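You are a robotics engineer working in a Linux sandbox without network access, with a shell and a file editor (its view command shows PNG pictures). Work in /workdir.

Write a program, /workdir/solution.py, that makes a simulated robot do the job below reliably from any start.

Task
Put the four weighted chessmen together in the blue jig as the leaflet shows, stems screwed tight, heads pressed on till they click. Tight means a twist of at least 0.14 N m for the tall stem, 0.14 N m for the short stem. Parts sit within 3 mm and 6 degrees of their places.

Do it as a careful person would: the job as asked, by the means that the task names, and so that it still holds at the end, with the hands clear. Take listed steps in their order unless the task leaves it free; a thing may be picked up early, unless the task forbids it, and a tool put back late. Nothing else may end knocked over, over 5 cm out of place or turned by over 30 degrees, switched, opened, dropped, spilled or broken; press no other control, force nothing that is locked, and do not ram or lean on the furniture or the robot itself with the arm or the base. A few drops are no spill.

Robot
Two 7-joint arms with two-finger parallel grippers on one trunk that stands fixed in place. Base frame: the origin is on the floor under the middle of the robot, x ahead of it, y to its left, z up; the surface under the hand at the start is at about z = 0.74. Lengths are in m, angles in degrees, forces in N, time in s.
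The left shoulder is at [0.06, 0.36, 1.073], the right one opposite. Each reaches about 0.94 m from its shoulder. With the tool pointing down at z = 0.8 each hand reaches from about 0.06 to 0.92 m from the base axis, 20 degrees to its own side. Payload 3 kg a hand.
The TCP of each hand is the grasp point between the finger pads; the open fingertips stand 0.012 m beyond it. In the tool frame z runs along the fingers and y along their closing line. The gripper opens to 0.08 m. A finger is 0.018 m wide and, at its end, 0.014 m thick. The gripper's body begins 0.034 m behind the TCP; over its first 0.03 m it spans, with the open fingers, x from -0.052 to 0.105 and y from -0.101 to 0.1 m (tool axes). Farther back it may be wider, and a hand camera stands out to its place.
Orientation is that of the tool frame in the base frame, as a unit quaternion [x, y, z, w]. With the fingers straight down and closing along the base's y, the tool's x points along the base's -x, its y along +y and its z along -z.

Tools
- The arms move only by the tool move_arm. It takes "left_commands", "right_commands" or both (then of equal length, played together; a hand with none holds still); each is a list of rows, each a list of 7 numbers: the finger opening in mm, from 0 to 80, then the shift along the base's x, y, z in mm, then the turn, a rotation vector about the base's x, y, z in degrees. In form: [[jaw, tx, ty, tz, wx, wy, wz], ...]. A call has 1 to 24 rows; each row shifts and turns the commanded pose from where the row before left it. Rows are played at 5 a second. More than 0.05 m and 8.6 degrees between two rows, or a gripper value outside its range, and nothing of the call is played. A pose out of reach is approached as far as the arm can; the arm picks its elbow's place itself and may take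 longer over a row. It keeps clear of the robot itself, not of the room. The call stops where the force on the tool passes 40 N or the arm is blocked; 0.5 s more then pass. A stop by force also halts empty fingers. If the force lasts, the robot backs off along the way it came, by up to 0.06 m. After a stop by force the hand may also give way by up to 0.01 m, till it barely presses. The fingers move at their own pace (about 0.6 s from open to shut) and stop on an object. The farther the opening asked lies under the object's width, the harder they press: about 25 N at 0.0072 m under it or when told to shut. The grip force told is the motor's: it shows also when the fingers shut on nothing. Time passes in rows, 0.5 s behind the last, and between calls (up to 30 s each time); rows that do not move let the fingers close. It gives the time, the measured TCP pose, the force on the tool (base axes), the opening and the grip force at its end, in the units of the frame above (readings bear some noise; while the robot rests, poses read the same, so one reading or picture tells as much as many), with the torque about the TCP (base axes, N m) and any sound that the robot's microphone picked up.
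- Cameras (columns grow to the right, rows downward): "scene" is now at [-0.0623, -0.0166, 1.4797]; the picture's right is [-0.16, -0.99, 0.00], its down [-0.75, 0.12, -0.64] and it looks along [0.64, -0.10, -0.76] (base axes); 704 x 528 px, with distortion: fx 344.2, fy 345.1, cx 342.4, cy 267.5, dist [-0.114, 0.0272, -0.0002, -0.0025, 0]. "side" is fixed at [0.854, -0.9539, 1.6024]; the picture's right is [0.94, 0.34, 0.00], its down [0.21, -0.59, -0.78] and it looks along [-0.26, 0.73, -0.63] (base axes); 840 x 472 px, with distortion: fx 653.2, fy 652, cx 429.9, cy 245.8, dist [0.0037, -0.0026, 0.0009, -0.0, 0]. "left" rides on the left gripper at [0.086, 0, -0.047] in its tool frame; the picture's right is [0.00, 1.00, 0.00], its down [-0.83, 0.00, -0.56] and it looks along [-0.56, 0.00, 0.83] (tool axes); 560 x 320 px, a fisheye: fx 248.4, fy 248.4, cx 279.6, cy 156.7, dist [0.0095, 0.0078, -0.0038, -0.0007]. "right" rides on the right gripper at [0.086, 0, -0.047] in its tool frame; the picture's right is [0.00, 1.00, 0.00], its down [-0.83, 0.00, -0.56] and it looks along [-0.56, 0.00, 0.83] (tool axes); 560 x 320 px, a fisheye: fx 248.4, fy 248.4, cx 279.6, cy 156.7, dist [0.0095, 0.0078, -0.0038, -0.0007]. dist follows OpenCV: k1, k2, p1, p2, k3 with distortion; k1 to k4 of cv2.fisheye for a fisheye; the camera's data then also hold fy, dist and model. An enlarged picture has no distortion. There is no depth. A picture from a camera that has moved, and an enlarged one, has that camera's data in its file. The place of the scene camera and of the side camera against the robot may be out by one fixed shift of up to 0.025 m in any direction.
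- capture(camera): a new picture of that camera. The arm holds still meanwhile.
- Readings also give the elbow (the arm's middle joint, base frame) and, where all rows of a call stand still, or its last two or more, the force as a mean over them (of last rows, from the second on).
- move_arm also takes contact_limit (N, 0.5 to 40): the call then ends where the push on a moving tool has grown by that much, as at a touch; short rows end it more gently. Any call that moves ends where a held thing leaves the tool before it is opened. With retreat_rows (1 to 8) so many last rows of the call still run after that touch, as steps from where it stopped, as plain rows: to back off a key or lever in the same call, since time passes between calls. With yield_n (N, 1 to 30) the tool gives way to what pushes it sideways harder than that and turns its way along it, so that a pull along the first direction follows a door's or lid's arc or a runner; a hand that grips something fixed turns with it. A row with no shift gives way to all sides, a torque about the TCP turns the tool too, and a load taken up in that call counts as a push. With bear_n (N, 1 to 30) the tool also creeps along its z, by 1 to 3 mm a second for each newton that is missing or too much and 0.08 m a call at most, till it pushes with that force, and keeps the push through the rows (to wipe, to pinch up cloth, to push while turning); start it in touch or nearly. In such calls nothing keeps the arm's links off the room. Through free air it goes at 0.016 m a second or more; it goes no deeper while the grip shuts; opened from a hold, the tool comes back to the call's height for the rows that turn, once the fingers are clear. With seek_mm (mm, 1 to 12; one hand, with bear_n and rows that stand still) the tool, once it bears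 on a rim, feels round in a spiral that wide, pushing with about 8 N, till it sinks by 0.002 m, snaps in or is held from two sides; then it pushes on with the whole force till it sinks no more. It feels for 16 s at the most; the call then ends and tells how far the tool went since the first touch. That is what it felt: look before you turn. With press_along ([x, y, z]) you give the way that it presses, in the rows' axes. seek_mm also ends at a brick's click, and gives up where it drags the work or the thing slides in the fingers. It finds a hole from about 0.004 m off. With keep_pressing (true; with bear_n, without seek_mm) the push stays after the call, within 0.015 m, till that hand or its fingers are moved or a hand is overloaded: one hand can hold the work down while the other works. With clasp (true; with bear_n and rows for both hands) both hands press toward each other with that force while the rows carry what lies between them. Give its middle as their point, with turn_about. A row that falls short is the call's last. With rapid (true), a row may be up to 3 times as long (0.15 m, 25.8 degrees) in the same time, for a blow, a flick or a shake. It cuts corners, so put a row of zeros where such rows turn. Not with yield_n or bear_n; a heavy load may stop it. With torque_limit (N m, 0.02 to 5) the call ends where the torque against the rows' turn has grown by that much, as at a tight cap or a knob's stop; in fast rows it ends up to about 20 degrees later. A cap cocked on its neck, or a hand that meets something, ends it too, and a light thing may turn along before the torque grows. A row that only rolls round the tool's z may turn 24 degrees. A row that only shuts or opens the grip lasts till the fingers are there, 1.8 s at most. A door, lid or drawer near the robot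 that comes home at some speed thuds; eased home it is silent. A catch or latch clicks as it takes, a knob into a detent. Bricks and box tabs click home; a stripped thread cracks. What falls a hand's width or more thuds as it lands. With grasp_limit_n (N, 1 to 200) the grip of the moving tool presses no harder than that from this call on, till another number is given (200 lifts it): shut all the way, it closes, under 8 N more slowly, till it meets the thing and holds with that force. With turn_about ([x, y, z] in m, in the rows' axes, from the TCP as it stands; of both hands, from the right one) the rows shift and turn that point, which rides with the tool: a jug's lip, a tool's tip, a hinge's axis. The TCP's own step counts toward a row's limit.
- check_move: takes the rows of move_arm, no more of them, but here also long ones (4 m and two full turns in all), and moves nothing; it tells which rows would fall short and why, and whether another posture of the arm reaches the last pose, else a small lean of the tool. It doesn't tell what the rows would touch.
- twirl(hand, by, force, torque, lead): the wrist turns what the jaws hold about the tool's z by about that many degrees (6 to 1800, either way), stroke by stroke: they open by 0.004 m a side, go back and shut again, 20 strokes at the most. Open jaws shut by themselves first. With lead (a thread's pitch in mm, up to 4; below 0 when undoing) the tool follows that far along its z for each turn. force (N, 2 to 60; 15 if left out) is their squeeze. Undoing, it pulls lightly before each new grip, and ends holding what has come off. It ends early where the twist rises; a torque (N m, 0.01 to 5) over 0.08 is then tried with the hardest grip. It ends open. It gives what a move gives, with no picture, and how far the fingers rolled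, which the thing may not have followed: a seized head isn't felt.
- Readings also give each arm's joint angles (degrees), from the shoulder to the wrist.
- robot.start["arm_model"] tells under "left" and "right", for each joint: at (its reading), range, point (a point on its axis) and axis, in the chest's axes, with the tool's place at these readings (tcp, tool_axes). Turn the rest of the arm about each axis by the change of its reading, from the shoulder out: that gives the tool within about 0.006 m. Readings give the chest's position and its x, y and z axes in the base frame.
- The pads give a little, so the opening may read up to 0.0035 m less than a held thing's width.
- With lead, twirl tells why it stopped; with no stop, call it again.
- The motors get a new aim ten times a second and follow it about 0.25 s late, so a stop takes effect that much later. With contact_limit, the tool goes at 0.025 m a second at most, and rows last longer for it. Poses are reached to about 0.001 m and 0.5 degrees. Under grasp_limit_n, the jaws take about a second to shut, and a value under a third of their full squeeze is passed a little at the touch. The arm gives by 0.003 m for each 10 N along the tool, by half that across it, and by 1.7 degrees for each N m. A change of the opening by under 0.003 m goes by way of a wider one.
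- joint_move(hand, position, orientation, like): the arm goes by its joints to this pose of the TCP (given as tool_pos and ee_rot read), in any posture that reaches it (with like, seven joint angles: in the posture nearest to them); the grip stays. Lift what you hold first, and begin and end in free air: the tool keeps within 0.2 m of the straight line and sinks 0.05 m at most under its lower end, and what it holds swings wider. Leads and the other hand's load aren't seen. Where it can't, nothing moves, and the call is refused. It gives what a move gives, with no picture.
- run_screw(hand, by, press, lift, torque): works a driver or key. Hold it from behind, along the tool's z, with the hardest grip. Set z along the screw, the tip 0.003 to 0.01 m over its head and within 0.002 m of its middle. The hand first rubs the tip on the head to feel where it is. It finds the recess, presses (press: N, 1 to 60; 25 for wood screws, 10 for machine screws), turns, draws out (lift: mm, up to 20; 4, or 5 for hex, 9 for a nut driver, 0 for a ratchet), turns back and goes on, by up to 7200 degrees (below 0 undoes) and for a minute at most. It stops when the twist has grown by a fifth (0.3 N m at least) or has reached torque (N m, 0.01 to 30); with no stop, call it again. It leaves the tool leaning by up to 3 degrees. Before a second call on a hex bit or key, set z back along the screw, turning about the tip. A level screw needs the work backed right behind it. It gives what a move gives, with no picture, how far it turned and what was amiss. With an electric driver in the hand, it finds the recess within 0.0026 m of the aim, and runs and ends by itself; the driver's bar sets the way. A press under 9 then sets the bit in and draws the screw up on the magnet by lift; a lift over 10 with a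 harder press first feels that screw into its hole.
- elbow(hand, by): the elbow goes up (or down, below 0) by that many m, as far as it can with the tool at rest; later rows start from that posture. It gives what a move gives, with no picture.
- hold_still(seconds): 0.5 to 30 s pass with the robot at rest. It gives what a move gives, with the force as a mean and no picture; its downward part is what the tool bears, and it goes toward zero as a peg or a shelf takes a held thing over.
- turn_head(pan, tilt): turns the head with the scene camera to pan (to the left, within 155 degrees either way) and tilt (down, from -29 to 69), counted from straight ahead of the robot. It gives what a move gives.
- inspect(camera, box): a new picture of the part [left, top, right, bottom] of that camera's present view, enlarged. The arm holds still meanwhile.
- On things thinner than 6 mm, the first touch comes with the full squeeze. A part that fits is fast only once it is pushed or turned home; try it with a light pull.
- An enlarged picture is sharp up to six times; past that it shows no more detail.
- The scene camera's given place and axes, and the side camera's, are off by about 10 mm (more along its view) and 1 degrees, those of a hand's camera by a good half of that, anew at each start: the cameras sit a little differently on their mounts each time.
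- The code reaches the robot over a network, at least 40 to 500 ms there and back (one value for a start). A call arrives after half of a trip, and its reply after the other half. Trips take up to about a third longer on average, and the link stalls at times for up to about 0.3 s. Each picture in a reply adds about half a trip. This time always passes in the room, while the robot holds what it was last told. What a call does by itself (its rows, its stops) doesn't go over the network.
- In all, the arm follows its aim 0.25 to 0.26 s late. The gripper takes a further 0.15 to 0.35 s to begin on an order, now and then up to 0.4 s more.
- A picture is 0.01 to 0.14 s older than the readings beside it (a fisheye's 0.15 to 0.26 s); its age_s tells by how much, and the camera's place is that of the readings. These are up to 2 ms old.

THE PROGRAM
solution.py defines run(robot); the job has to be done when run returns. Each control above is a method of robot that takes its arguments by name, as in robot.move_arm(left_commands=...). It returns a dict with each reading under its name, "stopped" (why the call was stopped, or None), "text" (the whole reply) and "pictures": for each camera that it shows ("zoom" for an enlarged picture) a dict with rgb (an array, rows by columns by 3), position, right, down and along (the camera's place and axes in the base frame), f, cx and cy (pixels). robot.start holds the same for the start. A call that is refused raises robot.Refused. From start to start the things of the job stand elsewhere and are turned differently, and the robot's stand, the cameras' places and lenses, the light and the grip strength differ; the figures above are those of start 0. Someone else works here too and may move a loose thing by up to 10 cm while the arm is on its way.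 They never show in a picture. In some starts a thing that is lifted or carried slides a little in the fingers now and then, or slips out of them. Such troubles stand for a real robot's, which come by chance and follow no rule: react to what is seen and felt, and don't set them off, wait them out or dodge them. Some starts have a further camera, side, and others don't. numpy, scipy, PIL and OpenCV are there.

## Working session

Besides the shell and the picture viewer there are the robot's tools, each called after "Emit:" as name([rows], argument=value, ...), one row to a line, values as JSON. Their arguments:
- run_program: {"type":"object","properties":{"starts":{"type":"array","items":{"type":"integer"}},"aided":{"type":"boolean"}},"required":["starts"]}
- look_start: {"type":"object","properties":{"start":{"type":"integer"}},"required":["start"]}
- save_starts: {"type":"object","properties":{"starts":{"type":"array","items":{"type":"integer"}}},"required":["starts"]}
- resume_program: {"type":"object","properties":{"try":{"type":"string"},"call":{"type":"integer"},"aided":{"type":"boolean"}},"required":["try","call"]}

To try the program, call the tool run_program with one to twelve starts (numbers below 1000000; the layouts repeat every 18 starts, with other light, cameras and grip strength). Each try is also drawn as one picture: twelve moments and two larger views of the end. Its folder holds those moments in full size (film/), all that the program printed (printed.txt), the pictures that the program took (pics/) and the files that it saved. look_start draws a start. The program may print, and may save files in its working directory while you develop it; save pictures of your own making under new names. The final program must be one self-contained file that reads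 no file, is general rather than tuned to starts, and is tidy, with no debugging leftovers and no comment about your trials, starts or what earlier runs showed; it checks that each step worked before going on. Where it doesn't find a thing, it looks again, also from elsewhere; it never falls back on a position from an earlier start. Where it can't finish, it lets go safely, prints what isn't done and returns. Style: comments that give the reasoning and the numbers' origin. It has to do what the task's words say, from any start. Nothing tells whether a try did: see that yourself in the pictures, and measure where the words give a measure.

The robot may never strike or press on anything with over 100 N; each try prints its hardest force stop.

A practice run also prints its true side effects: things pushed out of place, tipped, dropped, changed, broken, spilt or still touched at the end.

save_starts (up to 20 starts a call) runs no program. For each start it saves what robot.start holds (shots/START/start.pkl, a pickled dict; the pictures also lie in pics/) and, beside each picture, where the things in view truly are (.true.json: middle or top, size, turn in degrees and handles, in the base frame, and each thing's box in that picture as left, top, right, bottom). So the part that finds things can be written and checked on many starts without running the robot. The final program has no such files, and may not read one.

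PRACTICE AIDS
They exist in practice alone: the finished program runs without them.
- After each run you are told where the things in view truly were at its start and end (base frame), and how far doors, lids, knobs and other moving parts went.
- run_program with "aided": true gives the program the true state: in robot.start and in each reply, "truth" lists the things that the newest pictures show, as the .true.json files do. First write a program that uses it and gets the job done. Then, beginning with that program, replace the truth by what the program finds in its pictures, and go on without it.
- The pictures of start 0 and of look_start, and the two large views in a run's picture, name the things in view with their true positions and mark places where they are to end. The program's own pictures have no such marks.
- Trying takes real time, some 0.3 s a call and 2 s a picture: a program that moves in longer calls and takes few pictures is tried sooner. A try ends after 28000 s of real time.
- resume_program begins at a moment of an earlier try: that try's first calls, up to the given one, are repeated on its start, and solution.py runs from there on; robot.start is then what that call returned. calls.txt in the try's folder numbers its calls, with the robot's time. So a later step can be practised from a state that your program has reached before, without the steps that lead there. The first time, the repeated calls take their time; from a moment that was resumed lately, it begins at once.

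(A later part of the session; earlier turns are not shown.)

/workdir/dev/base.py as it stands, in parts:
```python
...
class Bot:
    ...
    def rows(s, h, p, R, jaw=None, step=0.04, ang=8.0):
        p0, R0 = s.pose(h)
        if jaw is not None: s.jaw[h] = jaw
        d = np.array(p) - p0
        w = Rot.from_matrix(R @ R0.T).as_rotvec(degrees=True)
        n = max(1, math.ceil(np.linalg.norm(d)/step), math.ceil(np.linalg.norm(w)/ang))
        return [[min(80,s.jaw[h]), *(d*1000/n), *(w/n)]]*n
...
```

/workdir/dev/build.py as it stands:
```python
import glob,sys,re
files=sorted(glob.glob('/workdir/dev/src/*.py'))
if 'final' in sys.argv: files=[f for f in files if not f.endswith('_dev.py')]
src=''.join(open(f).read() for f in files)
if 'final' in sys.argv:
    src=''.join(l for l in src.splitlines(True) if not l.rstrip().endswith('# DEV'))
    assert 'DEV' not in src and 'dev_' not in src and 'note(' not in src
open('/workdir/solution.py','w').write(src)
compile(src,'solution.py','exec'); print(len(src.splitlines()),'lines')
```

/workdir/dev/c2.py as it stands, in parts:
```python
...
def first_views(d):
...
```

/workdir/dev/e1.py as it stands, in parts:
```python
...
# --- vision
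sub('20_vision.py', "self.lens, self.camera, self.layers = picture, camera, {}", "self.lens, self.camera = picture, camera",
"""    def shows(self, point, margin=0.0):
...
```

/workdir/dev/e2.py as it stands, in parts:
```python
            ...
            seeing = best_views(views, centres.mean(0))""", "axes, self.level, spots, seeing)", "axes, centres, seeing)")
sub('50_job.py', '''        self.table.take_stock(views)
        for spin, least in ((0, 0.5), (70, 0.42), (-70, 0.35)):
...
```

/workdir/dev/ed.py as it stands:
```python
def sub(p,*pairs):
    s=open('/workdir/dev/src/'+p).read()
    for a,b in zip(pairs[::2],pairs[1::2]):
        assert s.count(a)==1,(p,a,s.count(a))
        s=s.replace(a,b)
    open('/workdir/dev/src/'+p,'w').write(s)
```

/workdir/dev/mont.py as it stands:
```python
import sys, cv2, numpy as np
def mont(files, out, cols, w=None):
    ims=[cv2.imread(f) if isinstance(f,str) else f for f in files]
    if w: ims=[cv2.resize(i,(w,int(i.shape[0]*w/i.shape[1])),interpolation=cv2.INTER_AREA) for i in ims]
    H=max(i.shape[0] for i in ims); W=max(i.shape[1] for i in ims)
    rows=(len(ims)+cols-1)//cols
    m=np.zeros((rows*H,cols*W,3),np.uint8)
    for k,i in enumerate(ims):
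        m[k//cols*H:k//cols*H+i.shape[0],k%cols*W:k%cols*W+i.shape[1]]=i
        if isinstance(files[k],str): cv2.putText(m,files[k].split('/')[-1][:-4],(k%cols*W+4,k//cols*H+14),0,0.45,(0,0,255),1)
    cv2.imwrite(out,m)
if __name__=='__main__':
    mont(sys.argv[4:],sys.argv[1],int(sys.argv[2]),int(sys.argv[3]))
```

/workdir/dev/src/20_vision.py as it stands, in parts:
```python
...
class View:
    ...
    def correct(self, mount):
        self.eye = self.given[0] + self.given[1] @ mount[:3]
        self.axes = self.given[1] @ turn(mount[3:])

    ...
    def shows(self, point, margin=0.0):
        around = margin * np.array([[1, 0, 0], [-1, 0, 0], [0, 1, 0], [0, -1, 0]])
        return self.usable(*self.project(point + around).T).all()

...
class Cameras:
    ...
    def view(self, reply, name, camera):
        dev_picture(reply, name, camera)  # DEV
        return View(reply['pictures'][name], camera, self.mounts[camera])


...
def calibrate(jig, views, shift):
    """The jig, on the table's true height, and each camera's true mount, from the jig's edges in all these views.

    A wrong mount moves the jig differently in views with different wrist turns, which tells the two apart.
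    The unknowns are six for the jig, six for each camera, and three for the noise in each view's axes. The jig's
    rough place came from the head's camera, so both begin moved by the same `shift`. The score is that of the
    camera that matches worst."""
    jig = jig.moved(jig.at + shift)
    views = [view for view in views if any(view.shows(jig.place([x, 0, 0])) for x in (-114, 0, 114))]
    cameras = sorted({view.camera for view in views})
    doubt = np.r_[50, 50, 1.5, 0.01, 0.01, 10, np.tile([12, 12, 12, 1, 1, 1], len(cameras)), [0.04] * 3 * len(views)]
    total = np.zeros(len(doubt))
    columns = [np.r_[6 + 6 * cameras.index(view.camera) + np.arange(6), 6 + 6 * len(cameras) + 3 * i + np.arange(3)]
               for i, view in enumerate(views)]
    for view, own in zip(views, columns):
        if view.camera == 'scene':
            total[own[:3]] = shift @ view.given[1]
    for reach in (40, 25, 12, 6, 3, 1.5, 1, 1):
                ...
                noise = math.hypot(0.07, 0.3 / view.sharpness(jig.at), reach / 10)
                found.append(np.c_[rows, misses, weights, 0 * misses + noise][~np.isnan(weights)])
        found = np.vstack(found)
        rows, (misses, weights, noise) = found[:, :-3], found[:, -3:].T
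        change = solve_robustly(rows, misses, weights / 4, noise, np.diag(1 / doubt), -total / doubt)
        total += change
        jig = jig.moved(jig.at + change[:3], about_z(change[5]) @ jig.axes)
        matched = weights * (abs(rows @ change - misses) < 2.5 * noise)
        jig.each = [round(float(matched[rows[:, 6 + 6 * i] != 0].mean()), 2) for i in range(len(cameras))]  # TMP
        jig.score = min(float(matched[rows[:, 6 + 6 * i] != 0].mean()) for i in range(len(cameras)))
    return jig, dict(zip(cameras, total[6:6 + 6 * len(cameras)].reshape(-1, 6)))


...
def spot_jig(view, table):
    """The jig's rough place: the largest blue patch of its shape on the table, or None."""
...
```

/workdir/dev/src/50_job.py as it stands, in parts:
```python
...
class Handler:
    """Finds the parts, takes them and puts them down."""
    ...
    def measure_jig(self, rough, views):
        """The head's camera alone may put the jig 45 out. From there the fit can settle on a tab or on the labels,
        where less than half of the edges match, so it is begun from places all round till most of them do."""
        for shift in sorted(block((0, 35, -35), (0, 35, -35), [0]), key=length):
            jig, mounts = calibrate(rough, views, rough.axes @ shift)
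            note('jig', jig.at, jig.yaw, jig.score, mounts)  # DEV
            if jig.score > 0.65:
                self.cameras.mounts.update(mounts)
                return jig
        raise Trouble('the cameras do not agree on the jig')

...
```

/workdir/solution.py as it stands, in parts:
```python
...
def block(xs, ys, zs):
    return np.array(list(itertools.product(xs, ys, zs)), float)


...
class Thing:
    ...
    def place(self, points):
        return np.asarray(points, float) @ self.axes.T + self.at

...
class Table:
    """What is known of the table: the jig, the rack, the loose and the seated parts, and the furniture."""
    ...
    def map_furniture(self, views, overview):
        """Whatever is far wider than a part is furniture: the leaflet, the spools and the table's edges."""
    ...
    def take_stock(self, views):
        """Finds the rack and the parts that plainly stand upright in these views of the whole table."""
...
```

```bash
cd /workdir/dev; PYTHONPATH=. python3 - <<'E'
from ed import sub
sub('20_vision.py',
'''    views = [view for view in views if any(view.shows(jig.place([x, 0, 0])) for x in (-114, 0, 114))]
''','',
'''        jig.each = [round(float(matched[rows[:, 6 + 6 * i] != 0].mean()), 2) for i in range(len(cameras))]  # TMP
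''','')
sub('50_job.py',
'''        """The head's camera alone may put the jig 45 out. From there the fit can settle on a tab or on the labels,
        where less than half of the edges match, so it is begun from places all round till most of them do."""
        for shift in sorted(block((0, 35, -35), (0, 35, -35), [0]), key=length):
''','''        """The head's camera alone may put the jig 70 out. From there the fit can settle on a tab or on the labels,
        where less than half of the edges match, so it is begun from places all round till most of them do."""
        views = [view for view in views if any(view.shows(rough.place([x, 0, 0])) for x in (-114, 0, 114))]
        steps = (0, 35, -35, 70, -70)
        for shift in sorted(block(steps, steps, [0]), key=length):
''')
E
cd ..; python3 dev/build.py final; cp solution.py dev/final_039.py; diff dev/final_038.py solution.py; awk 'length>120' solution.py | wc -l; grep -n "DEV\b\|truth\|TMP" solution.py; python3 -m pyflakes solution.py 2>&1 | head
cd dev; cat > c7.py <<'E'
from c2 import *
import types
for d in sys.argv[1:]:
  for off in (0,-75):
    over,views=first_views(d)
    for v in [over]+views:
        if v.camera=='scene': v.given=(v.given[0]+[off,0,0],v.given[1]); v.correct(np.zeros(6))
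    rough=S.spot_jig(over,740.)
    me=types.SimpleNamespace(cameras=S.Cameras(None)); t=time.time()
    jig=S.Handler.measure_jig(me,rough,views); T=S.Table(jig)
    for v in [over]+views: v.correct(me.cameras.mounts[v.camera])
    T.map_furniture(views,over); T.take_stock(views)
    print(d[-4:],rough.at,jig.at,round(jig.score,2),len(T.loose),round(time.time()-t),flush=True)
E
export OMP_NUM_THREADS=1; python3 c7.py ../runs/038_start4008 & python3 c7.py ../runs/038_start4003; wait
```

```text
2002 lines
553c553
< def calibrate(jig, views):
---
> def calibrate(jig, views, shift):
557c557,560
<     The unknowns are six for the jig, six for each camera, and three for the noise in each view's axes."""
---
>     The unknowns are six for the jig, six for each camera, and three for the noise in each view's axes. The jig's
>     rough place came from the head's camera, so both begin moved by the same `shift`. The score is that of the
>     camera that matches worst."""
>     jig = jig.moved(jig.at + shift)
559d561
<     views = [view for view in views if any(view.shows(jig.place([x, 0, 0])) for x in (-114, 0, 114))]
563a566,568
>     for view, own in zip(views, columns):
>         if view.camera == 'scene':
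>             total[own[:3]] = shift @ view.given[1]
587c592,593
<         jig.score = float(np.mean(weights * (abs(rows @ change - misses) < 2.5 * noise)))
---
>         matched = weights * (abs(rows @ change - misses) < 2.5 * noise)
>         jig.score = min(float(matched[rows[:, 6 + 6 * i] != 0].mean()) for i in range(len(cameras)))
1527c1533
<         """The head's camera alone may put the jig 45 out. From there the fit can settle on a tab or on the labels,
---
>         """The head's camera alone may put the jig 70 out. From there the fit can settle on a tab or on the labels,
1529,1530c1535,1538
<         for shift in sorted(block((0, 35, -35), (0, 35, -35), [0]), key=length):
<             jig, mounts = calibrate(rough.moved(rough.place(shift)), views)
---
>         views = [view for view in views if any(view.shows(rough.place([x, 0, 0])) for x in (-114, 0, 114))]
>         steps = (0, 35, -35, 70, -70)
>         for shift in sorted(block(steps, steps, [0]), key=length):
>             jig, mounts = calibrate(rough, views, rough.axes @ shift)
1764,1765c1772
<         # A stem may rest up to one pitch higher, till the two threads' starts meet. It is not lifted from there,
<         # since the thread may have caught and would take the foot along. One that missed the stud stands 6 high.
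---
>         # A stem may rest up to one pitch higher, till the two threads' starts meet.
1783c1790
<             if spare_height() < allowed or hand.heard_snap:
---
>             if spare_height() < allowed or hand.heard_snap or (role == 'stem' and not self.misses_stud(hand, home)):
1786a1794,1801
>     def misses_stud(self, hand, home):
>         """Whether a picture shows the held stem nearer to the stud's top than to the thread's start.
> 
>         The hand also stays high if the stem has slid in the fingers. That stem must not be lifted for a new
>         try: its thread may have caught, and would take the foot out of the pocket."""
>         found = self.fit_on_place(home, hand.look(hand.part())[1], 1.5)
>         return found.score > FAIR_FIT and found.at[2] - home.at[2] > (RESTS_AT['stem'] + FIRST_MEETS['stem']) / 2
> 
1855a1871,1878
>     @staticmethod
>     def fit_on_place(home, view, tip=0.3):
>         """The best fit for a part over its place, at whatever height it may have stopped."""
>         role = home.kind.role
>         slack = [0.5, 0.5, 2, tip, tip, 5 if role == 'foot' else 0.1]
>         return best_first(fit(home.moved(home.at + UP * height), [view], slack, greys=True)
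>                           for height in range(0, FIRST_MEETS[role] + 1, 5))[0]
> 
1860c1883
<         role, middle = home.kind.role, hand.middle_yaw(home.at)
---
>         middle = hand.middle_yaw(home.at)
1864,1866c1887
<             slack = [0.5, 0.5, 2, 0.3, 0.3, 5 if role == 'foot' else 0.1]
<             found = max((fit(home.moved(home.at + UP * height), [view], slack, greys=True)
<                          for height in range(0, FIRST_MEETS[role] + 1, 5)), key=lambda thing: thing.score)
---
>             found = self.fit_on_place(home, view)
0
python3.13: No module named pyflakes
4003 [584.61  10.02 740.  ] [593.23  -0.23 740.99] 0.92 16 14
4008 [713.  15. 740.] [693.49  49.86 740.32] 0.93 16 18
4008 [638.  15. 740.] [693.48  49.85 740.34] 0.92 16 23
4003 [509.  10. 740.] [593.2   -0.27 740.79] 0.91 16 29
```

```bash
cd /workdir/data/038/4000/pics; python3 /workdir/dev/mont.py /tmp/k4000.png 3 420 916_zoom.png 927_zoom.png 942_zoom.png 947_zoom.png 964_zoom.png 970_zoom.png
```

```text
(no output)
```

View /tmp/k4000.png

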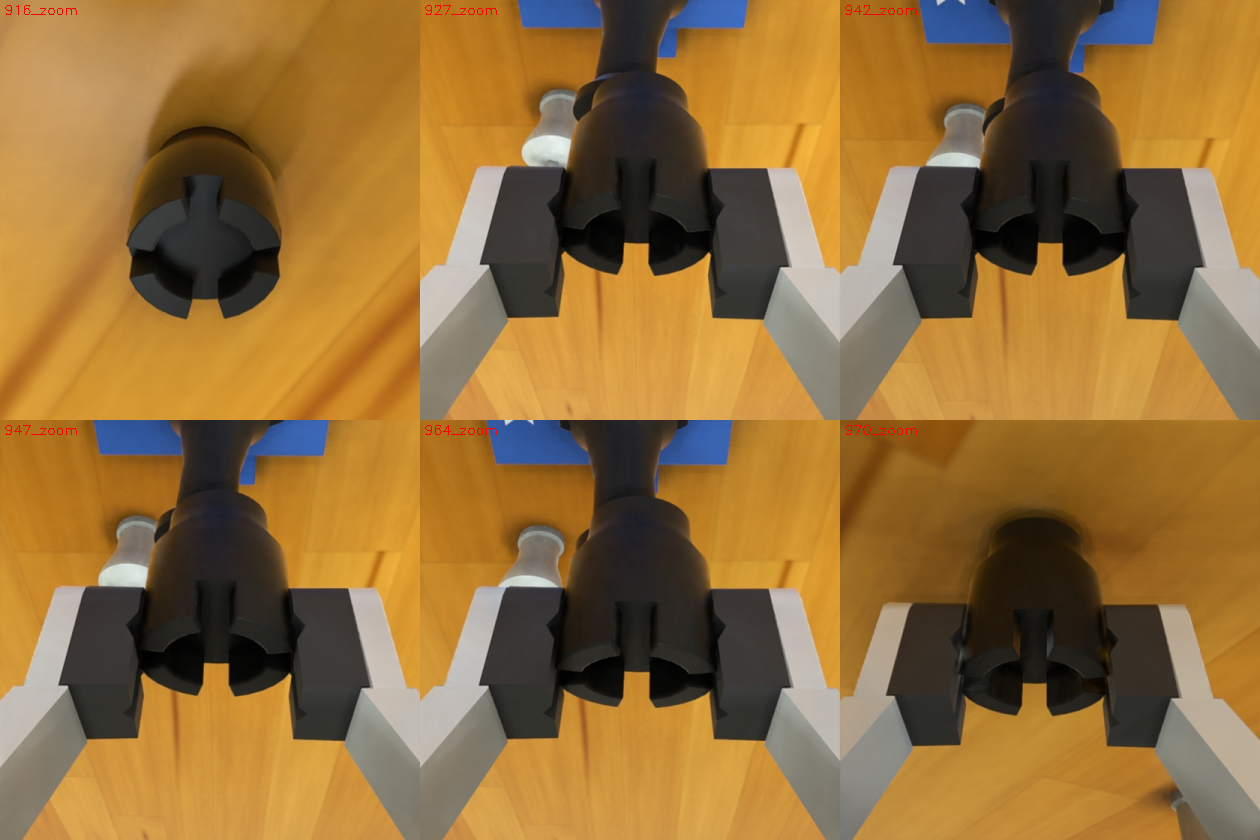

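Emit:
run_program(starts=[4003,4008,5001,5002,5003,5004,5005,5006,5007,5008,5009,5010])

```text
start 4003: the program ran to its end; ended at 2189 s after 1267 calls; force stops 0; side effects: none; picture: runs/039_start4003/film.png
truly, at the start (base frame, m): large foot middle [0.568, 0.464, 0.757], turned 47.0 degrees; large steel weight middle [0.527, 0.31, 0.745], turned 143.0 degrees; large foot middle [0.693, 0.21, 0.757], turned 44.0 degrees; large steel weight middle [0.583, 0.289, 0.745], turned -58.0 degrees; small foot middle [0.432, 0.026, 0.757], turned -171.0 degrees; small steel weight middle [0.662, 0.384, 0.745], turned -68.0 degrees; small foot middle [0.752, 0.323, 0.757], turned 158.0 degrees; small steel weight middle [0.459, 0.242, 0.745], turned -10.0 degrees; tall stem middle [0.635, -0.35, 0.78], turned 27.0 degrees; king head middle [0.756, -0.157, 0.763], turned 110.0 degrees; tall stem middle [0.465, -0.226, 0.78], turned -102.0 degrees; queen head middle [0.715, 0.14, 0.756], turned 81.0 degrees; short stem middle [0.479, -0.095, 0.77], turned -26.0 degrees; bishop head middle [0.529, 0.051, 0.756], turned -33.0 degrees; short stem middle [0.832, -0.288, 0.77], turned 128.0 degrees; rook head middle [0.786, 0.142, 0.754], turned 44.0 degrees
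truly, at the end (base frame, m): large foot middle [0.594, 0.114, 0.765], turned 29.0 degrees; large steel weight middle [0.594, 0.114, 0.767], turned 142.0 degrees; large foot middle [0.594, 0.038, 0.765], turned 29.0 degrees; large steel weight middle [0.594, 0.038, 0.767], turned -59.0 degrees; small foot middle [0.594, -0.038, 0.765], turned -151.0 degrees; small steel weight middle [0.594, -0.038, 0.767], turned -68.0 degrees; small foot middle [0.563, -0.114, 0.769], turned 22.0 degrees; small steel weight middle [0.562, -0.114, 0.768], turned 154.0 degrees; tall stem middle [0.594, 0.114, 0.802], turned -28.0 degrees; king head middle [0.756, -0.157, 0.763], turned 110.0 degrees; tall stem middle [0.594, 0.038, 0.802], turned -157.0 degrees; queen head middle [0.715, 0.14, 0.756], turned 81.0 degrees; short stem middle [0.594, -0.038, 0.792], turned -81.0 degrees; bishop head middle [0.529, 0.051, 0.756], turned -33.0 degrees; short stem middle [0.538, -0.114, 0.759], turned 89.0 degrees; rook head middle [0.658, -0.131, 0.753], turned 91.0 degrees
Trying again: the left hand was stopped: stopped in row 2 (left hand): the force on the tool changed by as much as was asked; the commanded pose now lies on the row's line, as far along as the tool got.
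Trying again: the black rook head is not seen down on its place.
Trying again: the right hand cannot get to [ 709. -130.  815.].
Trying again: the right hand cannot get to [ 710. -130.  815.].
Trying again: the right hand cannot get to [ 709. -130.  815.].
Trying again: the right hand cannot get to [ 709. -131.  815.].
Trying again: the right hand cannot get to [ 710. -130.  815.].
Giving up: the right hand cannot get to [ 709. -131.  815.].
Not done: the black rook head is not in its place; the white bishop head is not in its place; the black queen head is not in its place; the white king head is not in its place.

start 4008: the program ran to its end; ended at 1637 s after 1101 calls; force stops 0; side effects: none; picture: runs/039_start4008/film.png
truly, at the start (base frame, m): large foot middle [0.757, 0.441, 0.757], turned -46.0 degrees; large steel weight middle [0.674, 0.415, 0.745], turned 63.0 degrees; large foot middle [0.671, 0.289, 0.757], turned 87.0 degrees; large steel weight middle [0.58, 0.151, 0.745], turned 72.0 degrees; small foot middle [0.557, 0.284, 0.757], turned 119.0 degrees; small steel weight middle [0.735, 0.351, 0.745], turned -98.0 degrees; small foot middle [0.792, 0.289, 0.757], turned 110.0 degrees; small steel weight middle [0.868, 0.289, 0.745], turned -79.0 degrees; tall stem middle [0.586, -0.184, 0.78], turned -55.0 degrees; king head middle [0.767, -0.041, 0.763], turned -31.0 degrees; tall stem middle [0.928, -0.229, 0.78], turned 94.0 degrees; queen head middle [0.766, -0.207, 0.756], turned -139.0 degrees; short stem middle [0.782, -0.125, 0.77], turned -129.0 degrees; bishop head middle [0.531, 0.204, 0.756], turned 14.0 degrees; short stem middle [0.798, -0.422, 0.77], turned 89.0 degrees; rook head middle [0.859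, 0.108, 0.762], turned 126.0 degrees
truly, at the end (base frame, m): large foot middle [0.694, 0.164, 0.765], turned -28.0 degrees; large steel weight middle [0.694, 0.165, 0.767], turned 65.0 degrees; large foot middle [0.694, 0.088, 0.765], turned 88.0 degrees; large steel weight middle [0.694, 0.088, 0.767], turned 72.0 degrees; small foot middle [0.694, 0.012, 0.765], turned 88.0 degrees; small steel weight middle [0.694, 0.012, 0.767], turned -101.0 degrees; small foot middle [0.694, -0.064, 0.765], turned 90.0 degrees; small steel weight middle [0.694, -0.064, 0.767], turned -79.0 degrees; tall stem middle [0.694, 0.164, 0.802], turned -106.0 degrees; king head middle [0.694, 0.164, 0.857], turned -91.0 degrees; tall stem middle [0.694, 0.088, 0.802], turned 38.0 degrees; queen head middle [0.694, 0.088, 0.85], turned -136.0 degrees; short stem middle [0.694, 0.012, 0.792], turned 174.0 degrees; bishop head middle [0.694, 0.013, 0.83], turned -90.0 degrees; short stem middle [0.694, -0.064, 0.792], turned 35.0 degrees; rook head middle [0.694, -0.064, 0.828], turned 91.0 degrees
All four chessmen stand finished in the jig. The stems took a twist of (N m): rook 0.24, bishop 0.22, queen 0.25, king 0.24.

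start 5001: the program ran to its end; ended at 1893 s after 1119 calls; force stops 0; side effects: none; picture: runs/039_start5001/film.png
truly, at the start (base frame, m): large foot middle [0.39, 0.001, 0.757], turned 162.0 degrees; large steel weight middle [0.464, -0.089, 0.745], turned 89.0 degrees; large foot middle [0.708, 0.342, 0.757], turned -71.0 degrees; large steel weight middle [0.61, 0.199, 0.745], turned 101.0 degrees; small foot middle [0.608, 0.104, 0.757], turned 163.0 degrees; small steel weight middle [0.746, 0.214, 0.745], turned -140.0 degrees; small foot middle [0.66, 0.264, 0.757], turned -142.0 degrees; small steel weight middle [0.474, -0.14, 0.745], turned -179.0 degrees; tall stem middle [0.719, -0.458, 0.78], turned -179.0 degrees; king head middle [0.397, -0.152, 0.763], turned -16.0 degrees; tall stem middle [0.609, -0.403, 0.78], turned 29.0 degrees; queen head middle [0.785, -0.005, 0.752], turned -64.0 degrees; short stem middle [0.669, -0.169, 0.77], turned 144.0 degrees; bishop head middle [0.671, -0.372, 0.756], turned 35.0 degrees; short stem middle [0.522, -0.348, 0.77], turned -147.0 degrees; rook head middle [0.749, 0.113, 0.754], turned -56.0 degrees
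truly, at the end (base frame, m): large foot middle [0.594, -0.036, 0.765], turned 149.0 degrees; large steel weight middle [0.594, -0.112, 0.767], turned 89.0 degrees; large foot middle [0.594, -0.112, 0.765], turned -30.0 degrees; large steel weight middle [0.594, -0.035, 0.767], turned 100.0 degrees; small foot middle [0.594, -0.188, 0.765], turned 151.0 degrees; small steel weight middle [0.594, -0.187, 0.767], turned -139.0 degrees; small foot middle [0.595, -0.264, 0.765], turned -150.0 degrees; small steel weight middle [0.595, -0.264, 0.767], turned -179.0 degrees; tall stem middle [0.594, -0.036, 0.802], turned 127.0 degrees; king head middle [0.594, -0.036, 0.857], turned -90.0 degrees; tall stem middle [0.594, -0.112, 0.802], turned -24.0 degrees; queen head middle [0.594, -0.112, 0.85], turned -136.0 degrees; short stem middle [0.594, -0.188, 0.792], turned 93.0 degrees; bishop head middle [0.594, -0.188, 0.83], turned -88.0 degrees; short stem middle [0.595, -0.264, 0.792], turned 160.0 degrees; rook head middle [0.595, -0.264, 0.828], turned -91.0 degrees
Trying again: the black large foot is not where it was seen.
All four chessmen stand finished in the jig. The stems took a twist of (N m): rook 0.25, bishop 0.23, queen 0.22, king 0.24.

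start 5002: the program ran to its end; ended at 1843 s after 1090 calls; force stops 0; side effects: none; picture: runs/039_start5002/film.png
truly, at the start (base frame, m): large foot middle [0.519, 0.301, 0.757], turned 49.0 degrees; large steel weight middle [0.456, 0.208, 0.745], turned 155.0 degrees; large foot middle [0.707, 0.129, 0.757], turned -171.0 degrees; large steel weight middle [0.553, 0.098, 0.745], turned -36.0 degrees; small foot middle [0.406, -0.077, 0.757], turned 42.0 degrees; small steel weight middle [0.718, 0.073, 0.745], turned 171.0 degrees; small foot middle [0.465, 0.091, 0.757], turned -90.0 degrees; small steel weight middle [0.484, -0.164, 0.745], turned -165.0 degrees; tall stem middle [0.677, -0.362, 0.78], turned 137.0 degrees; king head middle [0.662, 0.045, 0.763], turned -11.0 degrees; tall stem middle [0.46, -0.326, 0.78], turned 22.0 degrees; queen head middle [0.675, -0.217, 0.752], turned 80.0 degrees; short stem middle [0.501, -0.239, 0.77], turned -31.0 degrees; bishop head middle [0.633, 0.113, 0.756], turned 146.0 degrees; short stem middle [0.403, -0.442, 0.77], turned -29.0 degrees; rook head middle [0.779, -0.13, 0.754], turned 165.0 degrees
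truly, at the end (base frame, m): large foot middle [0.594, -0.036, 0.765], turned 29.0 degrees; large steel weight middle [0.594, -0.036, 0.767], turned 156.0 degrees; large foot middle [0.594, -0.112, 0.765], turned -151.0 degrees; large steel weight middle [0.594, -0.113, 0.767], turned -39.0 degrees; small foot middle [0.594, -0.188, 0.765], turned 32.0 degrees; small steel weight middle [0.594, -0.188, 0.767], turned 173.0 degrees; small foot middle [0.594, -0.264, 0.765], turned -151.0 degrees; small steel weight middle [0.594, -0.265, 0.767], turned 179.0 degrees; tall stem middle [0.594, -0.036, 0.802], turned 82.0 degrees; king head middle [0.594, -0.036, 0.857], turned -90.0 degrees; tall stem middle [0.594, -0.112, 0.802], turned -33.0 degrees; queen head middle [0.594, -0.112, 0.85], turned 134.0 degrees; short stem middle [0.594, -0.188, 0.792], turned -37.0 degrees; bishop head middle [0.594, -0.188, 0.83], turned -90.0 degrees; short stem middle [0.594, -0.264, 0.792], turned -83.0 degrees; rook head middle [0.594, -0.264, 0.828], turned 180.0 degrees
All four chessmen stand finished in the jig. The stems took a twist of (N m): rook 0.39, bishop 0.22, queen 0.23, king 0.23.

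start 5003: the program ran to its end; ended at 1620 s after 1085 calls; force stops 1, the hardest at 40 N; side effects: none; picture: runs/039_start5003/film.png
truly, at the start (base frame, m): large foot middle [0.447, 0.169, 0.757], turned 65.0 degrees; large steel weight middle [0.724, 0.387, 0.745], turned 119.0 degrees; large foot middle [0.735, 0.175, 0.757], turned 55.0 degrees; large steel weight middle [0.846, 0.352, 0.745], turned -15.0 degrees; small foot middle [0.39, 0.257, 0.757], turned -25.0 degrees; small steel weight middle [0.65, 0.379, 0.745], turned -54.0 degrees; small foot middle [0.45, 0.001, 0.757], turned -174.0 degrees; small steel weight middle [0.802, 0.145, 0.745], turned -148.0 degrees; tall stem middle [0.641, -0.36, 0.78], turned -50.0 degrees; king head middle [0.669, 0.259, 0.763], turned -26.0 degrees; tall stem middle [0.414, -0.058, 0.78], turned -88.0 degrees; queen head middle [0.721, 0.066, 0.764], turned 58.0 degrees; short stem middle [0.517, -0.158, 0.77], turned -4.0 degrees; bishop head middle [0.795, -0.028, 0.756], turned -3.0 degrees; short stem middle [0.556, -0.294, 0.77], turned 180.0 degrees; rook head middle [0.513, 0.035, 0.754], turned 141.0 degrees
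truly, at the end (base frame, m): large foot middle [0.594, 0.164, 0.765], turned 90.0 degrees; large steel weight middle [0.595, 0.088, 0.767], turned 118.0 degrees; large foot middle [0.594, 0.088, 0.765], turned 28.0 degrees; large steel weight middle [0.594, 0.164, 0.767], turned -16.0 degrees; small foot middle [0.594, 0.012, 0.765], turned -32.0 degrees; small steel weight middle [0.594, 0.012, 0.767], turned -55.0 degrees; small foot middle [0.594, -0.064, 0.765], turned -150.0 degrees; small steel weight middle [0.594, -0.064, 0.767], turned -149.0 degrees; tall stem middle [0.594, 0.164, 0.802], turned -104.0 degrees; king head middle [0.594, 0.164, 0.857], turned -89.0 degrees; tall stem middle [0.594, 0.088, 0.802], turned -144.0 degrees; queen head middle [0.594, 0.088, 0.85], turned 44.0 degrees; short stem middle [0.594, 0.012, 0.792], turned -60.0 degrees; bishop head middle [0.594, 0.012, 0.83], turned -88.0 degrees; short stem middle [0.594, -0.064, 0.792], turned 127.0 degrees; rook head middle [0.594, -0.064, 0.828], turned 180.0 degrees
Trying again: the left hand was stopped: stopped in row 8 (left hand): the force on the tool passed its limit at 40 N (the readings are from after the stop); the commanded pose is now the measured one.
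All four chessmen stand finished in the jig. The stems took a twist of (N m): rook 0.25, bishop 0.34, queen 0.27, king 0.25.

start 5004: the program ran to its end; ended at 1619 s after 878 calls; force stops 0; side effects: none; picture: runs/039_start5004/film.png
truly, at the start (base frame, m): large foot middle [0.478, 0.1, 0.757], turned 38.0 degrees; large steel weight middle [0.625, 0.199, 0.745], turned -172.0 degrees; large foot middle [0.692, 0.275, 0.757], turned 27.0 degrees; large steel weight middle [0.697, 0.173, 0.745], turned 80.0 degrees; small foot middle [0.784, 0.235, 0.757], turned -167.0 degrees; small steel weight middle [0.595, 0.141, 0.745], turned -55.0 degrees; small foot middle [0.466, 0.225, 0.757], turned -72.0 degrees; small steel weight middle [0.764, -0.211, 0.745], turned 21.0 degrees; tall stem middle [0.553, -0.399, 0.78], turned -5.0 degrees; king head middle [0.647, 0.096, 0.763], turned 157.0 degrees; tall stem middle [0.511, -0.103, 0.78], turned -32.0 degrees; queen head middle [0.774, -0.087, 0.756], turned 155.0 degrees; short stem middle [0.501, -0.233, 0.77], turned -164.0 degrees; bishop head middle [0.509, -0.02, 0.756], turned -118.0 degrees; short stem middle [0.736, -0.322, 0.77], turned 158.0 degrees; rook head middle [0.666, -0.202, 0.754], turned -84.0 degrees
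truly, at the end (base frame, m): large foot middle [0.594, 0.064, 0.765], turned 30.0 degrees; large steel weight middle [0.595, 0.064, 0.767], turned -174.0 degrees; large foot middle [0.594, -0.012, 0.765], turned 29.0 degrees; large steel weight middle [0.594, -0.012, 0.767], turned 83.0 degrees; small foot middle [0.594, -0.088, 0.765], turned 92.0 degrees; small steel weight middle [0.594, -0.088, 0.767], turned -97.0 degrees; small foot middle [0.594, -0.164, 0.765], turned -91.0 degrees; small steel weight middle [0.594, -0.164, 0.767], turned 4.0 degrees; tall stem middle [0.594, 0.064, 0.802], turned -59.0 degrees; king head middle [0.594, 0.064, 0.857], turned 92.0 degrees; tall stem middle [0.594, -0.012, 0.802], turned -88.0 degrees; queen head middle [0.594, -0.012, 0.85], turned -179.0 degrees; short stem middle [0.594, -0.088, 0.792], turned 144.0 degrees; bishop head middle [0.594, -0.088, 0.83], turned -89.0 degrees; short stem middle [0.594, -0.164, 0.792], turned 102.0 degrees; rook head middle [0.594, -0.164, 0.828], turned -91.0 degrees
All four chessmen stand finished in the jig. The stems took a twist of (N m): rook 0.34, bishop 0.20, queen 0.39, king 0.29.

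start 5005: the program ran to its end; ended at 1936 s after 1249 calls; force stops 0; side effects: none; picture: runs/039_start5005/film.png
truly, at the start (base frame, m): large foot middle [0.613, 0.376, 0.757], turned -120.0 degrees; large steel weight middle [0.701, 0.252, 0.745], turned 19.0 degrees; large foot middle [0.868, 0.257, 0.757], turned 5.0 degrees; large steel weight middle [0.595, -0.159, 0.745], turned -94.0 degrees; small foot middle [0.634, 0.15, 0.757], turned -43.0 degrees; small steel weight middle [0.797, 0.174, 0.745], turned -173.0 degrees; small foot middle [0.604, 0.281, 0.757], turned -120.0 degrees; small steel weight middle [0.838, 0.097, 0.745], turned -132.0 degrees; tall stem middle [0.579, -0.409, 0.78], turned 116.0 degrees; king head middle [0.75, 0.097, 0.763], turned 32.0 degrees; tall stem middle [0.749, -0.448, 0.78], turned -113.0 degrees; queen head middle [0.577, 0.046, 0.756], turned -176.0 degrees; short stem middle [0.578, -0.01, 0.77], turned -1.0 degrees; bishop head middle [0.853, -0.25, 0.756], turned 169.0 degrees; short stem middle [0.577, -0.219, 0.77], turned 99.0 degrees; rook head middle [0.769, -0.298, 0.754], turned -60.0 degrees
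truly, at the end (base frame, m): large foot middle [0.694, 0.014, 0.765], turned -151.0 degrees; large steel weight middle [0.694, 0.014, 0.767], turned 19.0 degrees; large foot middle [0.694, -0.062, 0.765], turned 28.0 degrees; large steel weight middle [0.694, -0.062, 0.767], turned -95.0 degrees; small foot middle [0.694, -0.138, 0.765], turned -28.0 degrees; small steel weight middle [0.694, -0.138, 0.767], turned -171.0 degrees; small foot middle [0.694, -0.214, 0.765], turned -150.0 degrees; small steel weight middle [0.694, -0.214, 0.767], turned -133.0 degrees; tall stem middle [0.694, 0.014, 0.802], turned 61.0 degrees; king head middle [0.694, 0.014, 0.857], turned 90.0 degrees; tall stem middle [0.694, -0.062, 0.802], turned -170.0 degrees; queen head middle [0.694, -0.062, 0.85], turned -179.0 degrees; short stem middle [0.694, -0.138, 0.792], turned -52.0 degrees; bishop head middle [0.694, -0.138, 0.83], turned -90.0 degrees; short stem middle [0.694, -0.214, 0.792], turned 45.0 degrees; rook head middle [0.694, -0.214, 0.828], turned -90.0 degrees
Trying again: the black small foot is not where it was seen.
All four chessmen stand finished in the jig. The stems took a twist of (N m): rook 0.22, bishop 0.22, queen 0.24, king 0.27.

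start 5006: the program ran to its end; ended at 1557 s after 1035 calls; force stops 0; side effects: none; picture: runs/039_start5006/film.png
truly, at the start (base frame, m): large foot middle [0.577, 0.146, 0.757], turned -83.0 degrees; large steel weight middle [0.723, 0.243, 0.745], turned 125.0 degrees; large foot middle [0.517, -0.017, 0.757], turned 131.0 degrees; large steel weight middle [0.835, 0.044, 0.745], turned -73.0 degrees; small foot middle [0.581, 0.247, 0.757], turned -32.0 degrees; small steel weight middle [0.649, 0.162, 0.745], turned 143.0 degrees; small foot middle [0.796, 0.142, 0.757], turned 169.0 degrees; small steel weight middle [0.83, -0.254, 0.745], turned -72.0 degrees; tall stem middle [0.63, -0.38, 0.78], turned 35.0 degrees; king head middle [0.812, -0.048, 0.763], turned 179.0 degrees; tall stem middle [0.793, -0.385, 0.78], turned 68.0 degrees; queen head middle [0.718, -0.246, 0.756], turned -69.0 degrees; short stem middle [0.507, -0.122, 0.77], turned 12.0 degrees; bishop head middle [0.522, -0.179, 0.756], turned -65.0 degrees; short stem middle [0.494, -0.234, 0.77], turned 175.0 degrees; rook head middle [0.661, 0.114, 0.754], turned 113.0 degrees
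truly, at the end (base frame, m): large foot middle [0.644, 0.014, 0.765], turned -89.0 degrees; large steel weight middle [0.645, 0.014, 0.767], turned 125.0 degrees; large foot middle [0.644, -0.062, 0.765], turned 150.0 degrees; large steel weight middle [0.644, -0.062, 0.767], turned -73.0 degrees; small foot middle [0.644, -0.138, 0.765], turned -32.0 degrees; small steel weight middle [0.644, -0.138, 0.767], turned 141.0 degrees; small foot middle [0.644, -0.214, 0.765], turned 149.0 degrees; small steel weight middle [0.644, -0.213, 0.767], turned -72.0 degrees; tall stem middle [0.644, 0.014, 0.802], turned -18.0 degrees; king head middle [0.644, 0.014, 0.857], turned -91.0 degrees; tall stem middle [0.644, -0.062, 0.802], turned 44.0 degrees; queen head middle [0.644, -0.062, 0.85], turned -91.0 degrees; short stem middle [0.644, -0.138, 0.792], turned -44.0 degrees; bishop head middle [0.644, -0.138, 0.83], turned -89.0 degrees; short stem middle [0.644, -0.214, 0.792], turned 122.0 degrees; rook head middle [0.644, -0.214, 0.828], turned 90.0 degrees
Trying again: the black large foot is not where it was seen.
All four chessmen stand finished in the jig. The stems took a twist of (N m): rook 0.22, bishop 0.23, queen 0.27, king 0.25.

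start 5007: the program ran to its end; ended at 1757 s after 1137 calls; force stops 0; side effects: none; picture: runs/039_start5007/film.png
truly, at the start (base frame, m): large foot middle [0.695, 0.301, 0.757], turned 48.0 degrees; large steel weight middle [0.388, 0.085, 0.745], turned -126.0 degrees; large foot middle [0.531, 0.269, 0.757], turned 22.0 degrees; large steel weight middle [0.843, 0.156, 0.745], turned 127.0 degrees; small foot middle [0.731, 0.209, 0.757], turned -56.0 degrees; small steel weight middle [0.847, 0.36, 0.745], turned 10.0 degrees; small foot middle [0.452, 0.074, 0.757], turned 74.0 degrees; small steel weight middle [0.509, 0.18, 0.745], turned -83.0 degrees; tall stem middle [0.424, -0.392, 0.78], turned -146.0 degrees; king head middle [0.611, -0.262, 0.763], turned -85.0 degrees; tall stem middle [0.455, -0.027, 0.78], turned 92.0 degrees; queen head middle [0.625, 0.147, 0.756], turned -61.0 degrees; short stem middle [0.443, -0.107, 0.77], turned -44.0 degrees; bishop head middle [0.513, 0.064, 0.756], turned -32.0 degrees; short stem middle [0.601, -0.321, 0.77], turned -77.0 degrees; rook head middle [0.649, -0.085, 0.754], turned -16.0 degrees
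truly, at the end (base frame, m): large foot middle [0.594, 0.064, 0.765], turned 28.0 degrees; large steel weight middle [0.595, -0.012, 0.767], turned -126.0 degrees; large foot middle [0.594, -0.012, 0.765], turned 30.0 degrees; large steel weight middle [0.594, 0.064, 0.767], turned 125.0 degrees; small foot middle [0.594, -0.088, 0.765], turned -32.0 degrees; small steel weight middle [0.595, -0.088, 0.767], turned -21.0 degrees; small foot middle [0.594, -0.164, 0.765], turned 90.0 degrees; small steel weight middle [0.595, -0.164, 0.767], turned -84.0 degrees; tall stem middle [0.594, 0.064, 0.802], turned 158.0 degrees; king head middle [0.594, 0.064, 0.857], turned -92.0 degrees; tall stem middle [0.594, -0.012, 0.802], turned 37.0 degrees; queen head middle [0.594, -0.012, 0.85], turned -46.0 degrees; short stem middle [0.594, -0.088, 0.792], turned -107.0 degrees; bishop head middle [0.595, -0.088, 0.83], turned -89.0 degrees; short stem middle [0.594, -0.164, 0.792], turned -131.0 degrees; rook head middle [0.594, -0.164, 0.828], turned 1.0 degrees
Trying again: the fingers did not find the white bishop head.
All four chessmen stand finished in the jig. The stems took a twist of (N m): rook 0.24, bishop 0.22, queen 0.22, king 0.24.

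start 5008: the program ran to its end; ended at 1575 s after 1108 calls; force stops 0; side effects: none; picture: runs/039_start5008/film.png
truly, at the start (base frame, m): large foot middle [0.839, 0.216, 0.757], turned 165.0 degrees; large steel weight middle [0.5, -0.002, 0.745], turned 37.0 degrees; large foot middle [0.616, 0.198, 0.757], turned 39.0 degrees; large steel weight middle [0.514, 0.283, 0.745], turned 33.0 degrees; small foot middle [0.536, 0.119, 0.757], turned -99.0 degrees; small steel weight middle [0.453, 0.224, 0.745], turned -135.0 degrees; small foot middle [0.473, -0.136, 0.757], turned -39.0 degrees; small steel weight middle [0.754, 0.244, 0.745], turned -75.0 degrees; tall stem middle [0.474, -0.253, 0.78], turned 173.0 degrees; king head middle [0.556, -0.308, 0.763], turned 157.0 degrees; tall stem middle [0.838, -0.353, 0.78], turned -96.0 degrees; queen head middle [0.794, 0.043, 0.756], turned -65.0 degrees; short stem middle [0.417, -0.201, 0.77], turned 101.0 degrees; bishop head middle [0.44, -0.071, 0.756], turned 167.0 degrees; short stem middle [0.615, -0.421, 0.77], turned 21.0 degrees; rook head middle [0.721, 0.169, 0.754], turned 121.0 degrees
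truly, at the end (base frame, m): large foot middle [0.594, 0.014, 0.765], turned 148.0 degrees; large steel weight middle [0.594, -0.062, 0.767], turned 37.0 degrees; large foot middle [0.594, -0.062, 0.765], turned 30.0 degrees; large steel weight middle [0.594, 0.015, 0.767], turned 30.0 degrees; small foot middle [0.594, -0.138, 0.765], turned -88.0 degrees; small steel weight middle [0.594, -0.214, 0.767], turned -136.0 degrees; small foot middle [0.594, -0.214, 0.765], turned -91.0 degrees; small steel weight middle [0.594, -0.138, 0.767], turned -73.0 degrees; tall stem middle [0.594, 0.014, 0.802], turned 116.0 degrees; king head middle [0.594, 0.014, 0.857], turned 91.0 degrees; tall stem middle [0.594, -0.062, 0.802], turned -143.0 degrees; queen head middle [0.594, -0.062, 0.85], turned -46.0 degrees; short stem middle [0.594, -0.138, 0.792], turned 50.0 degrees; bishop head middle [0.594, -0.138, 0.83], turned -90.0 degrees; short stem middle [0.594, -0.214, 0.792], turned -33.0 degrees; rook head middle [0.594, -0.214, 0.828], turned 90.0 degrees
Trying again: the white king head is not where it was seen.
All four chessmen stand finished in the jig. The stems took a twist of (N m): rook 0.25, bishop 0.21, queen 0.39, king 0.28.

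start 5009: the program ran to its end; ended at 1628 s after 1065 calls; force stops 0; side effects: none; picture: runs/039_start5009/film.png
truly, at the start (base frame, m): large foot middle [0.752, 0.318, 0.757], turned 5.0 degrees; large steel weight middle [0.765, -0.112, 0.745], turned -110.0 degrees; large foot middle [0.498, 0.177, 0.757], turned -171.0 degrees; large steel weight middle [0.448, 0.102, 0.745], turned -9.0 degrees; small foot middle [0.683, 0.246, 0.757], turned 169.0 degrees; small steel weight middle [0.687, 0.315, 0.745], turned 14.0 degrees; small foot middle [0.684, 0.062, 0.757], turned 172.0 degrees; small steel weight middle [0.733, 0.142, 0.745], turned -120.0 degrees; tall stem middle [0.536, -0.332, 0.78], turned -14.0 degrees; king head middle [0.453, -0.181, 0.763], turned 83.0 degrees; tall stem middle [0.7, -0.311, 0.78], turned -114.0 degrees; queen head middle [0.427, -0.081, 0.756], turned -70.0 degrees; short stem middle [0.448, 0.001, 0.77], turned 106.0 degrees; bishop head middle [0.569, -0.387, 0.756], turned 177.0 degrees; short stem middle [0.718, -0.385, 0.77], turned -62.0 degrees; rook head middle [0.508, 0.021, 0.754], turned 137.0 degrees
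truly, at the end (base frame, m): large foot middle [0.594, 0.014, 0.765], turned -31.0 degrees; large steel weight middle [0.594, -0.061, 0.767], turned -110.0 degrees; large foot middle [0.594, -0.061, 0.765], turned -150.0 degrees; large steel weight middle [0.594, 0.014, 0.767], turned -11.0 degrees; small foot middle [0.594, -0.138, 0.765], turned 151.0 degrees; small steel weight middle [0.594, -0.138, 0.767], turned 17.0 degrees; small foot middle [0.595, -0.214, 0.765], turned 150.0 degrees; small steel weight middle [0.594, -0.214, 0.767], turned -120.0 degrees; tall stem middle [0.594, 0.014, 0.802], turned -70.0 degrees; king head middle [0.594, 0.014, 0.857], turned 91.0 degrees; tall stem middle [0.594, -0.061, 0.802], turned -168.0 degrees; queen head middle [0.594, -0.062, 0.85], turned -91.0 degrees; short stem middle [0.594, -0.138, 0.792], turned 54.0 degrees; bishop head middle [0.594, -0.138, 0.83], turned -90.0 degrees; short stem middle [0.595, -0.214, 0.792], turned -115.0 degrees; rook head middle [0.594, -0.214, 0.828], turned 180.0 degrees
Trying again: the left hand was stopped: stopped in row 20 (left hand): the held thing left the tool; the commanded pose is now the measured one.
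All four chessmen stand finished in the jig. The stems took a twist of (N m): rook 0.24, bishop 0.21, queen 0.28, king 0.23.

start 5010: the program ran to its end; ended at 1865 s after 1002 calls; force stops 0; side effects: none; picture: runs/039_start5010/film.png
truly, at the start (base frame, m): large foot middle [0.482, 0.405, 0.757], turned 141.0 degrees; large steel weight middle [0.738, 0.201, 0.745], turned -113.0 degrees; large foot middle [0.598, 0.323, 0.757], turned -133.0 degrees; large steel weight middle [0.468, 0.202, 0.745], turned 154.0 degrees; small foot middle [0.692, 0.379, 0.757], turned -111.0 degrees; small steel weight middle [0.765, 0.455, 0.745], turned -51.0 degrees; small foot middle [0.832, 0.456, 0.757], turned 10.0 degrees; small steel weight middle [0.522, 0.153, 0.745], turned -57.0 degrees; tall stem middle [0.496, 0.006, 0.78], turned -2.0 degrees; king head middle [0.5, -0.227, 0.763], turned -138.0 degrees; tall stem middle [0.712, -0.205, 0.78], turned 177.0 degrees; queen head middle [0.581, 0.172, 0.756], turned 162.0 degrees; short stem middle [0.507, -0.283, 0.77], turned -87.0 degrees; bishop head middle [0.707, 0.103, 0.756], turned -89.0 degrees; short stem middle [0.708, -0.104, 0.77], turned 167.0 degrees; rook head middle [0.56, -0.148, 0.754], turned 82.0 degrees
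truly, at the end (base frame, m): large foot middle [0.644, 0.164, 0.765], turned 150.0 degrees; large steel weight middle [0.644, 0.088, 0.767], turned -116.0 degrees; large foot middle [0.644, 0.088, 0.765], turned -151.0 degrees; large steel weight middle [0.643, 0.164, 0.767], turned 154.0 degrees; small foot middle [0.644, 0.012, 0.765], turned -92.0 degrees; small steel weight middle [0.644, 0.012, 0.767], turned -53.0 degrees; small foot middle [0.644, -0.064, 0.765], turned 28.0 degrees; small steel weight middle [0.645, -0.064, 0.767], turned -46.0 degrees; tall stem middle [0.644, 0.164, 0.802], turned -56.0 degrees; king head middle [0.644, 0.164, 0.857], turned -90.0 degrees; tall stem middle [0.644, 0.088, 0.802], turned 122.0 degrees; queen head middle [0.644, 0.088, 0.85], turned 179.0 degrees; short stem middle [0.644, 0.012, 0.792], turned -144.0 degrees; bishop head middle [0.644, 0.012, 0.83], turned -91.0 degrees; short stem middle [0.644, -0.064, 0.792], turned 112.0 degrees; rook head middle [0.644, -0.064, 0.828], turned 90.0 degrees
Trying again: the left hand was stopped: stopped in row 9 (left hand): the held thing left the tool; the commanded pose is now the measured one.
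All four chessmen stand finished in the jig. The stems took a twist of (N m): rook 0.34, bishop 0.26, queen 0.27, king 0.21.
```

```bash
cd /workdir; mkdir -p data/039; cp -r runs/039_start4003 data/039/4003; cp -r runs/039_start5003 data/039/5003; cd data/039/4003; n=$(grep twirl calls.txt | tail -1 | cut -d' ' -f1); echo $n; awk -v n=$n '$1>n+10 && $1<n+95{printf "%s:%s:%s ", $1,$2,$4}' calls.txt; echo; F=$(ls pics | grep zoom.png | sort -n | awk -F_ -v n=$n '$1>n+50' | head -9); echo $F; cd pics; python3 /workdir/dev/mont.py /tmp/k4003.png 3 480 $F
```

```text
702
713:1320.5:hold_still 714:1321.9:hold_still 715:1323.2:hold_still 716:1324.5:hold_still 717:1326.2:move_arm 718:1327.9:move_arm 719:1329.5:move_arm 720:1331.2:move_arm 721:1332.5:hold_still 722:1333.9:hold_still 723:1335.3:hold_still 724:1337.1:move_arm 725:1338.9:move_arm 726:1340.0:move_arm 727:1341.3:hold_still 728:1341.7:capture 729:1342.2:inspect 730:1342.7:capture 731:1344.6:move_arm 732:1346.3:move_arm 733:1348.9:joint_move 734:1353.9:move_arm 735:1355.2:hold_still 736:1355.6:capture 737:1356.1:inspect 738:1358.0:move_arm 739:1359.1:move_arm 740:1360.2:move_arm 741:1361.3:move_arm 742:1363.9:move_arm 743:1364.9:move_arm 744:1366.0:move_arm 745:1367.4:move_arm 746:1369.2:move_arm 747:1374.1:move_arm 748:1375.5:hold_still 749:1375.8:capture 750:1376.3:inspect 751:1377.6:move_arm 752:1378.7:move_arm 753:1379.7:move_arm 754:1380.8:move_arm 755:1381.8:move_arm 756:1382.9:move_arm 757:1384.0:move_arm 758:1385.1:move_arm 759:1386.7:move_arm 760:1388.1:hold_still 761:1391.4:move_arm 762:1392.7:hold_still 763:1393.1:capture 764:1393.6:inspect 765:1394.9:move_arm 766:1395.9:move_arm 767:1397.0:move_arm 768:1398.4:move_arm 769:1399.7:move_arm 770:1401.3:move_arm 771:1402.3:move_arm 772:1404.4:move_arm 773:1405.5:move_arm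 774:1406.7:move_arm 775:1409.2:joint_move 776:1413.6:move_arm 777:1414.9:hold_still 778:1415.3:capture 779:1415.8:inspect 780:1419.3:move_arm 781:1420.7:hold_still 782:1421.1:capture 783:1421.6:inspect 784:1425.2:move_arm 785:1426.5:hold_still 786:1426.9:capture 787:1427.4:inspect 788:1428.7:move_arm 789:1430.1:move_arm 790:1433.9:joint_move 791:1435.3:turn_head 792:1436.7:hold_still 793:1437.0:capture 794:1437.6:inspect 795:1438.1:inspect 796:1438.6:inspect 
784_zoom.png 792_zoom.png 805_zoom.png 819_zoom.png 835_zoom.png 839_zoom.png 843_zoom.png 850_zoom.png 851_zoom.png
```

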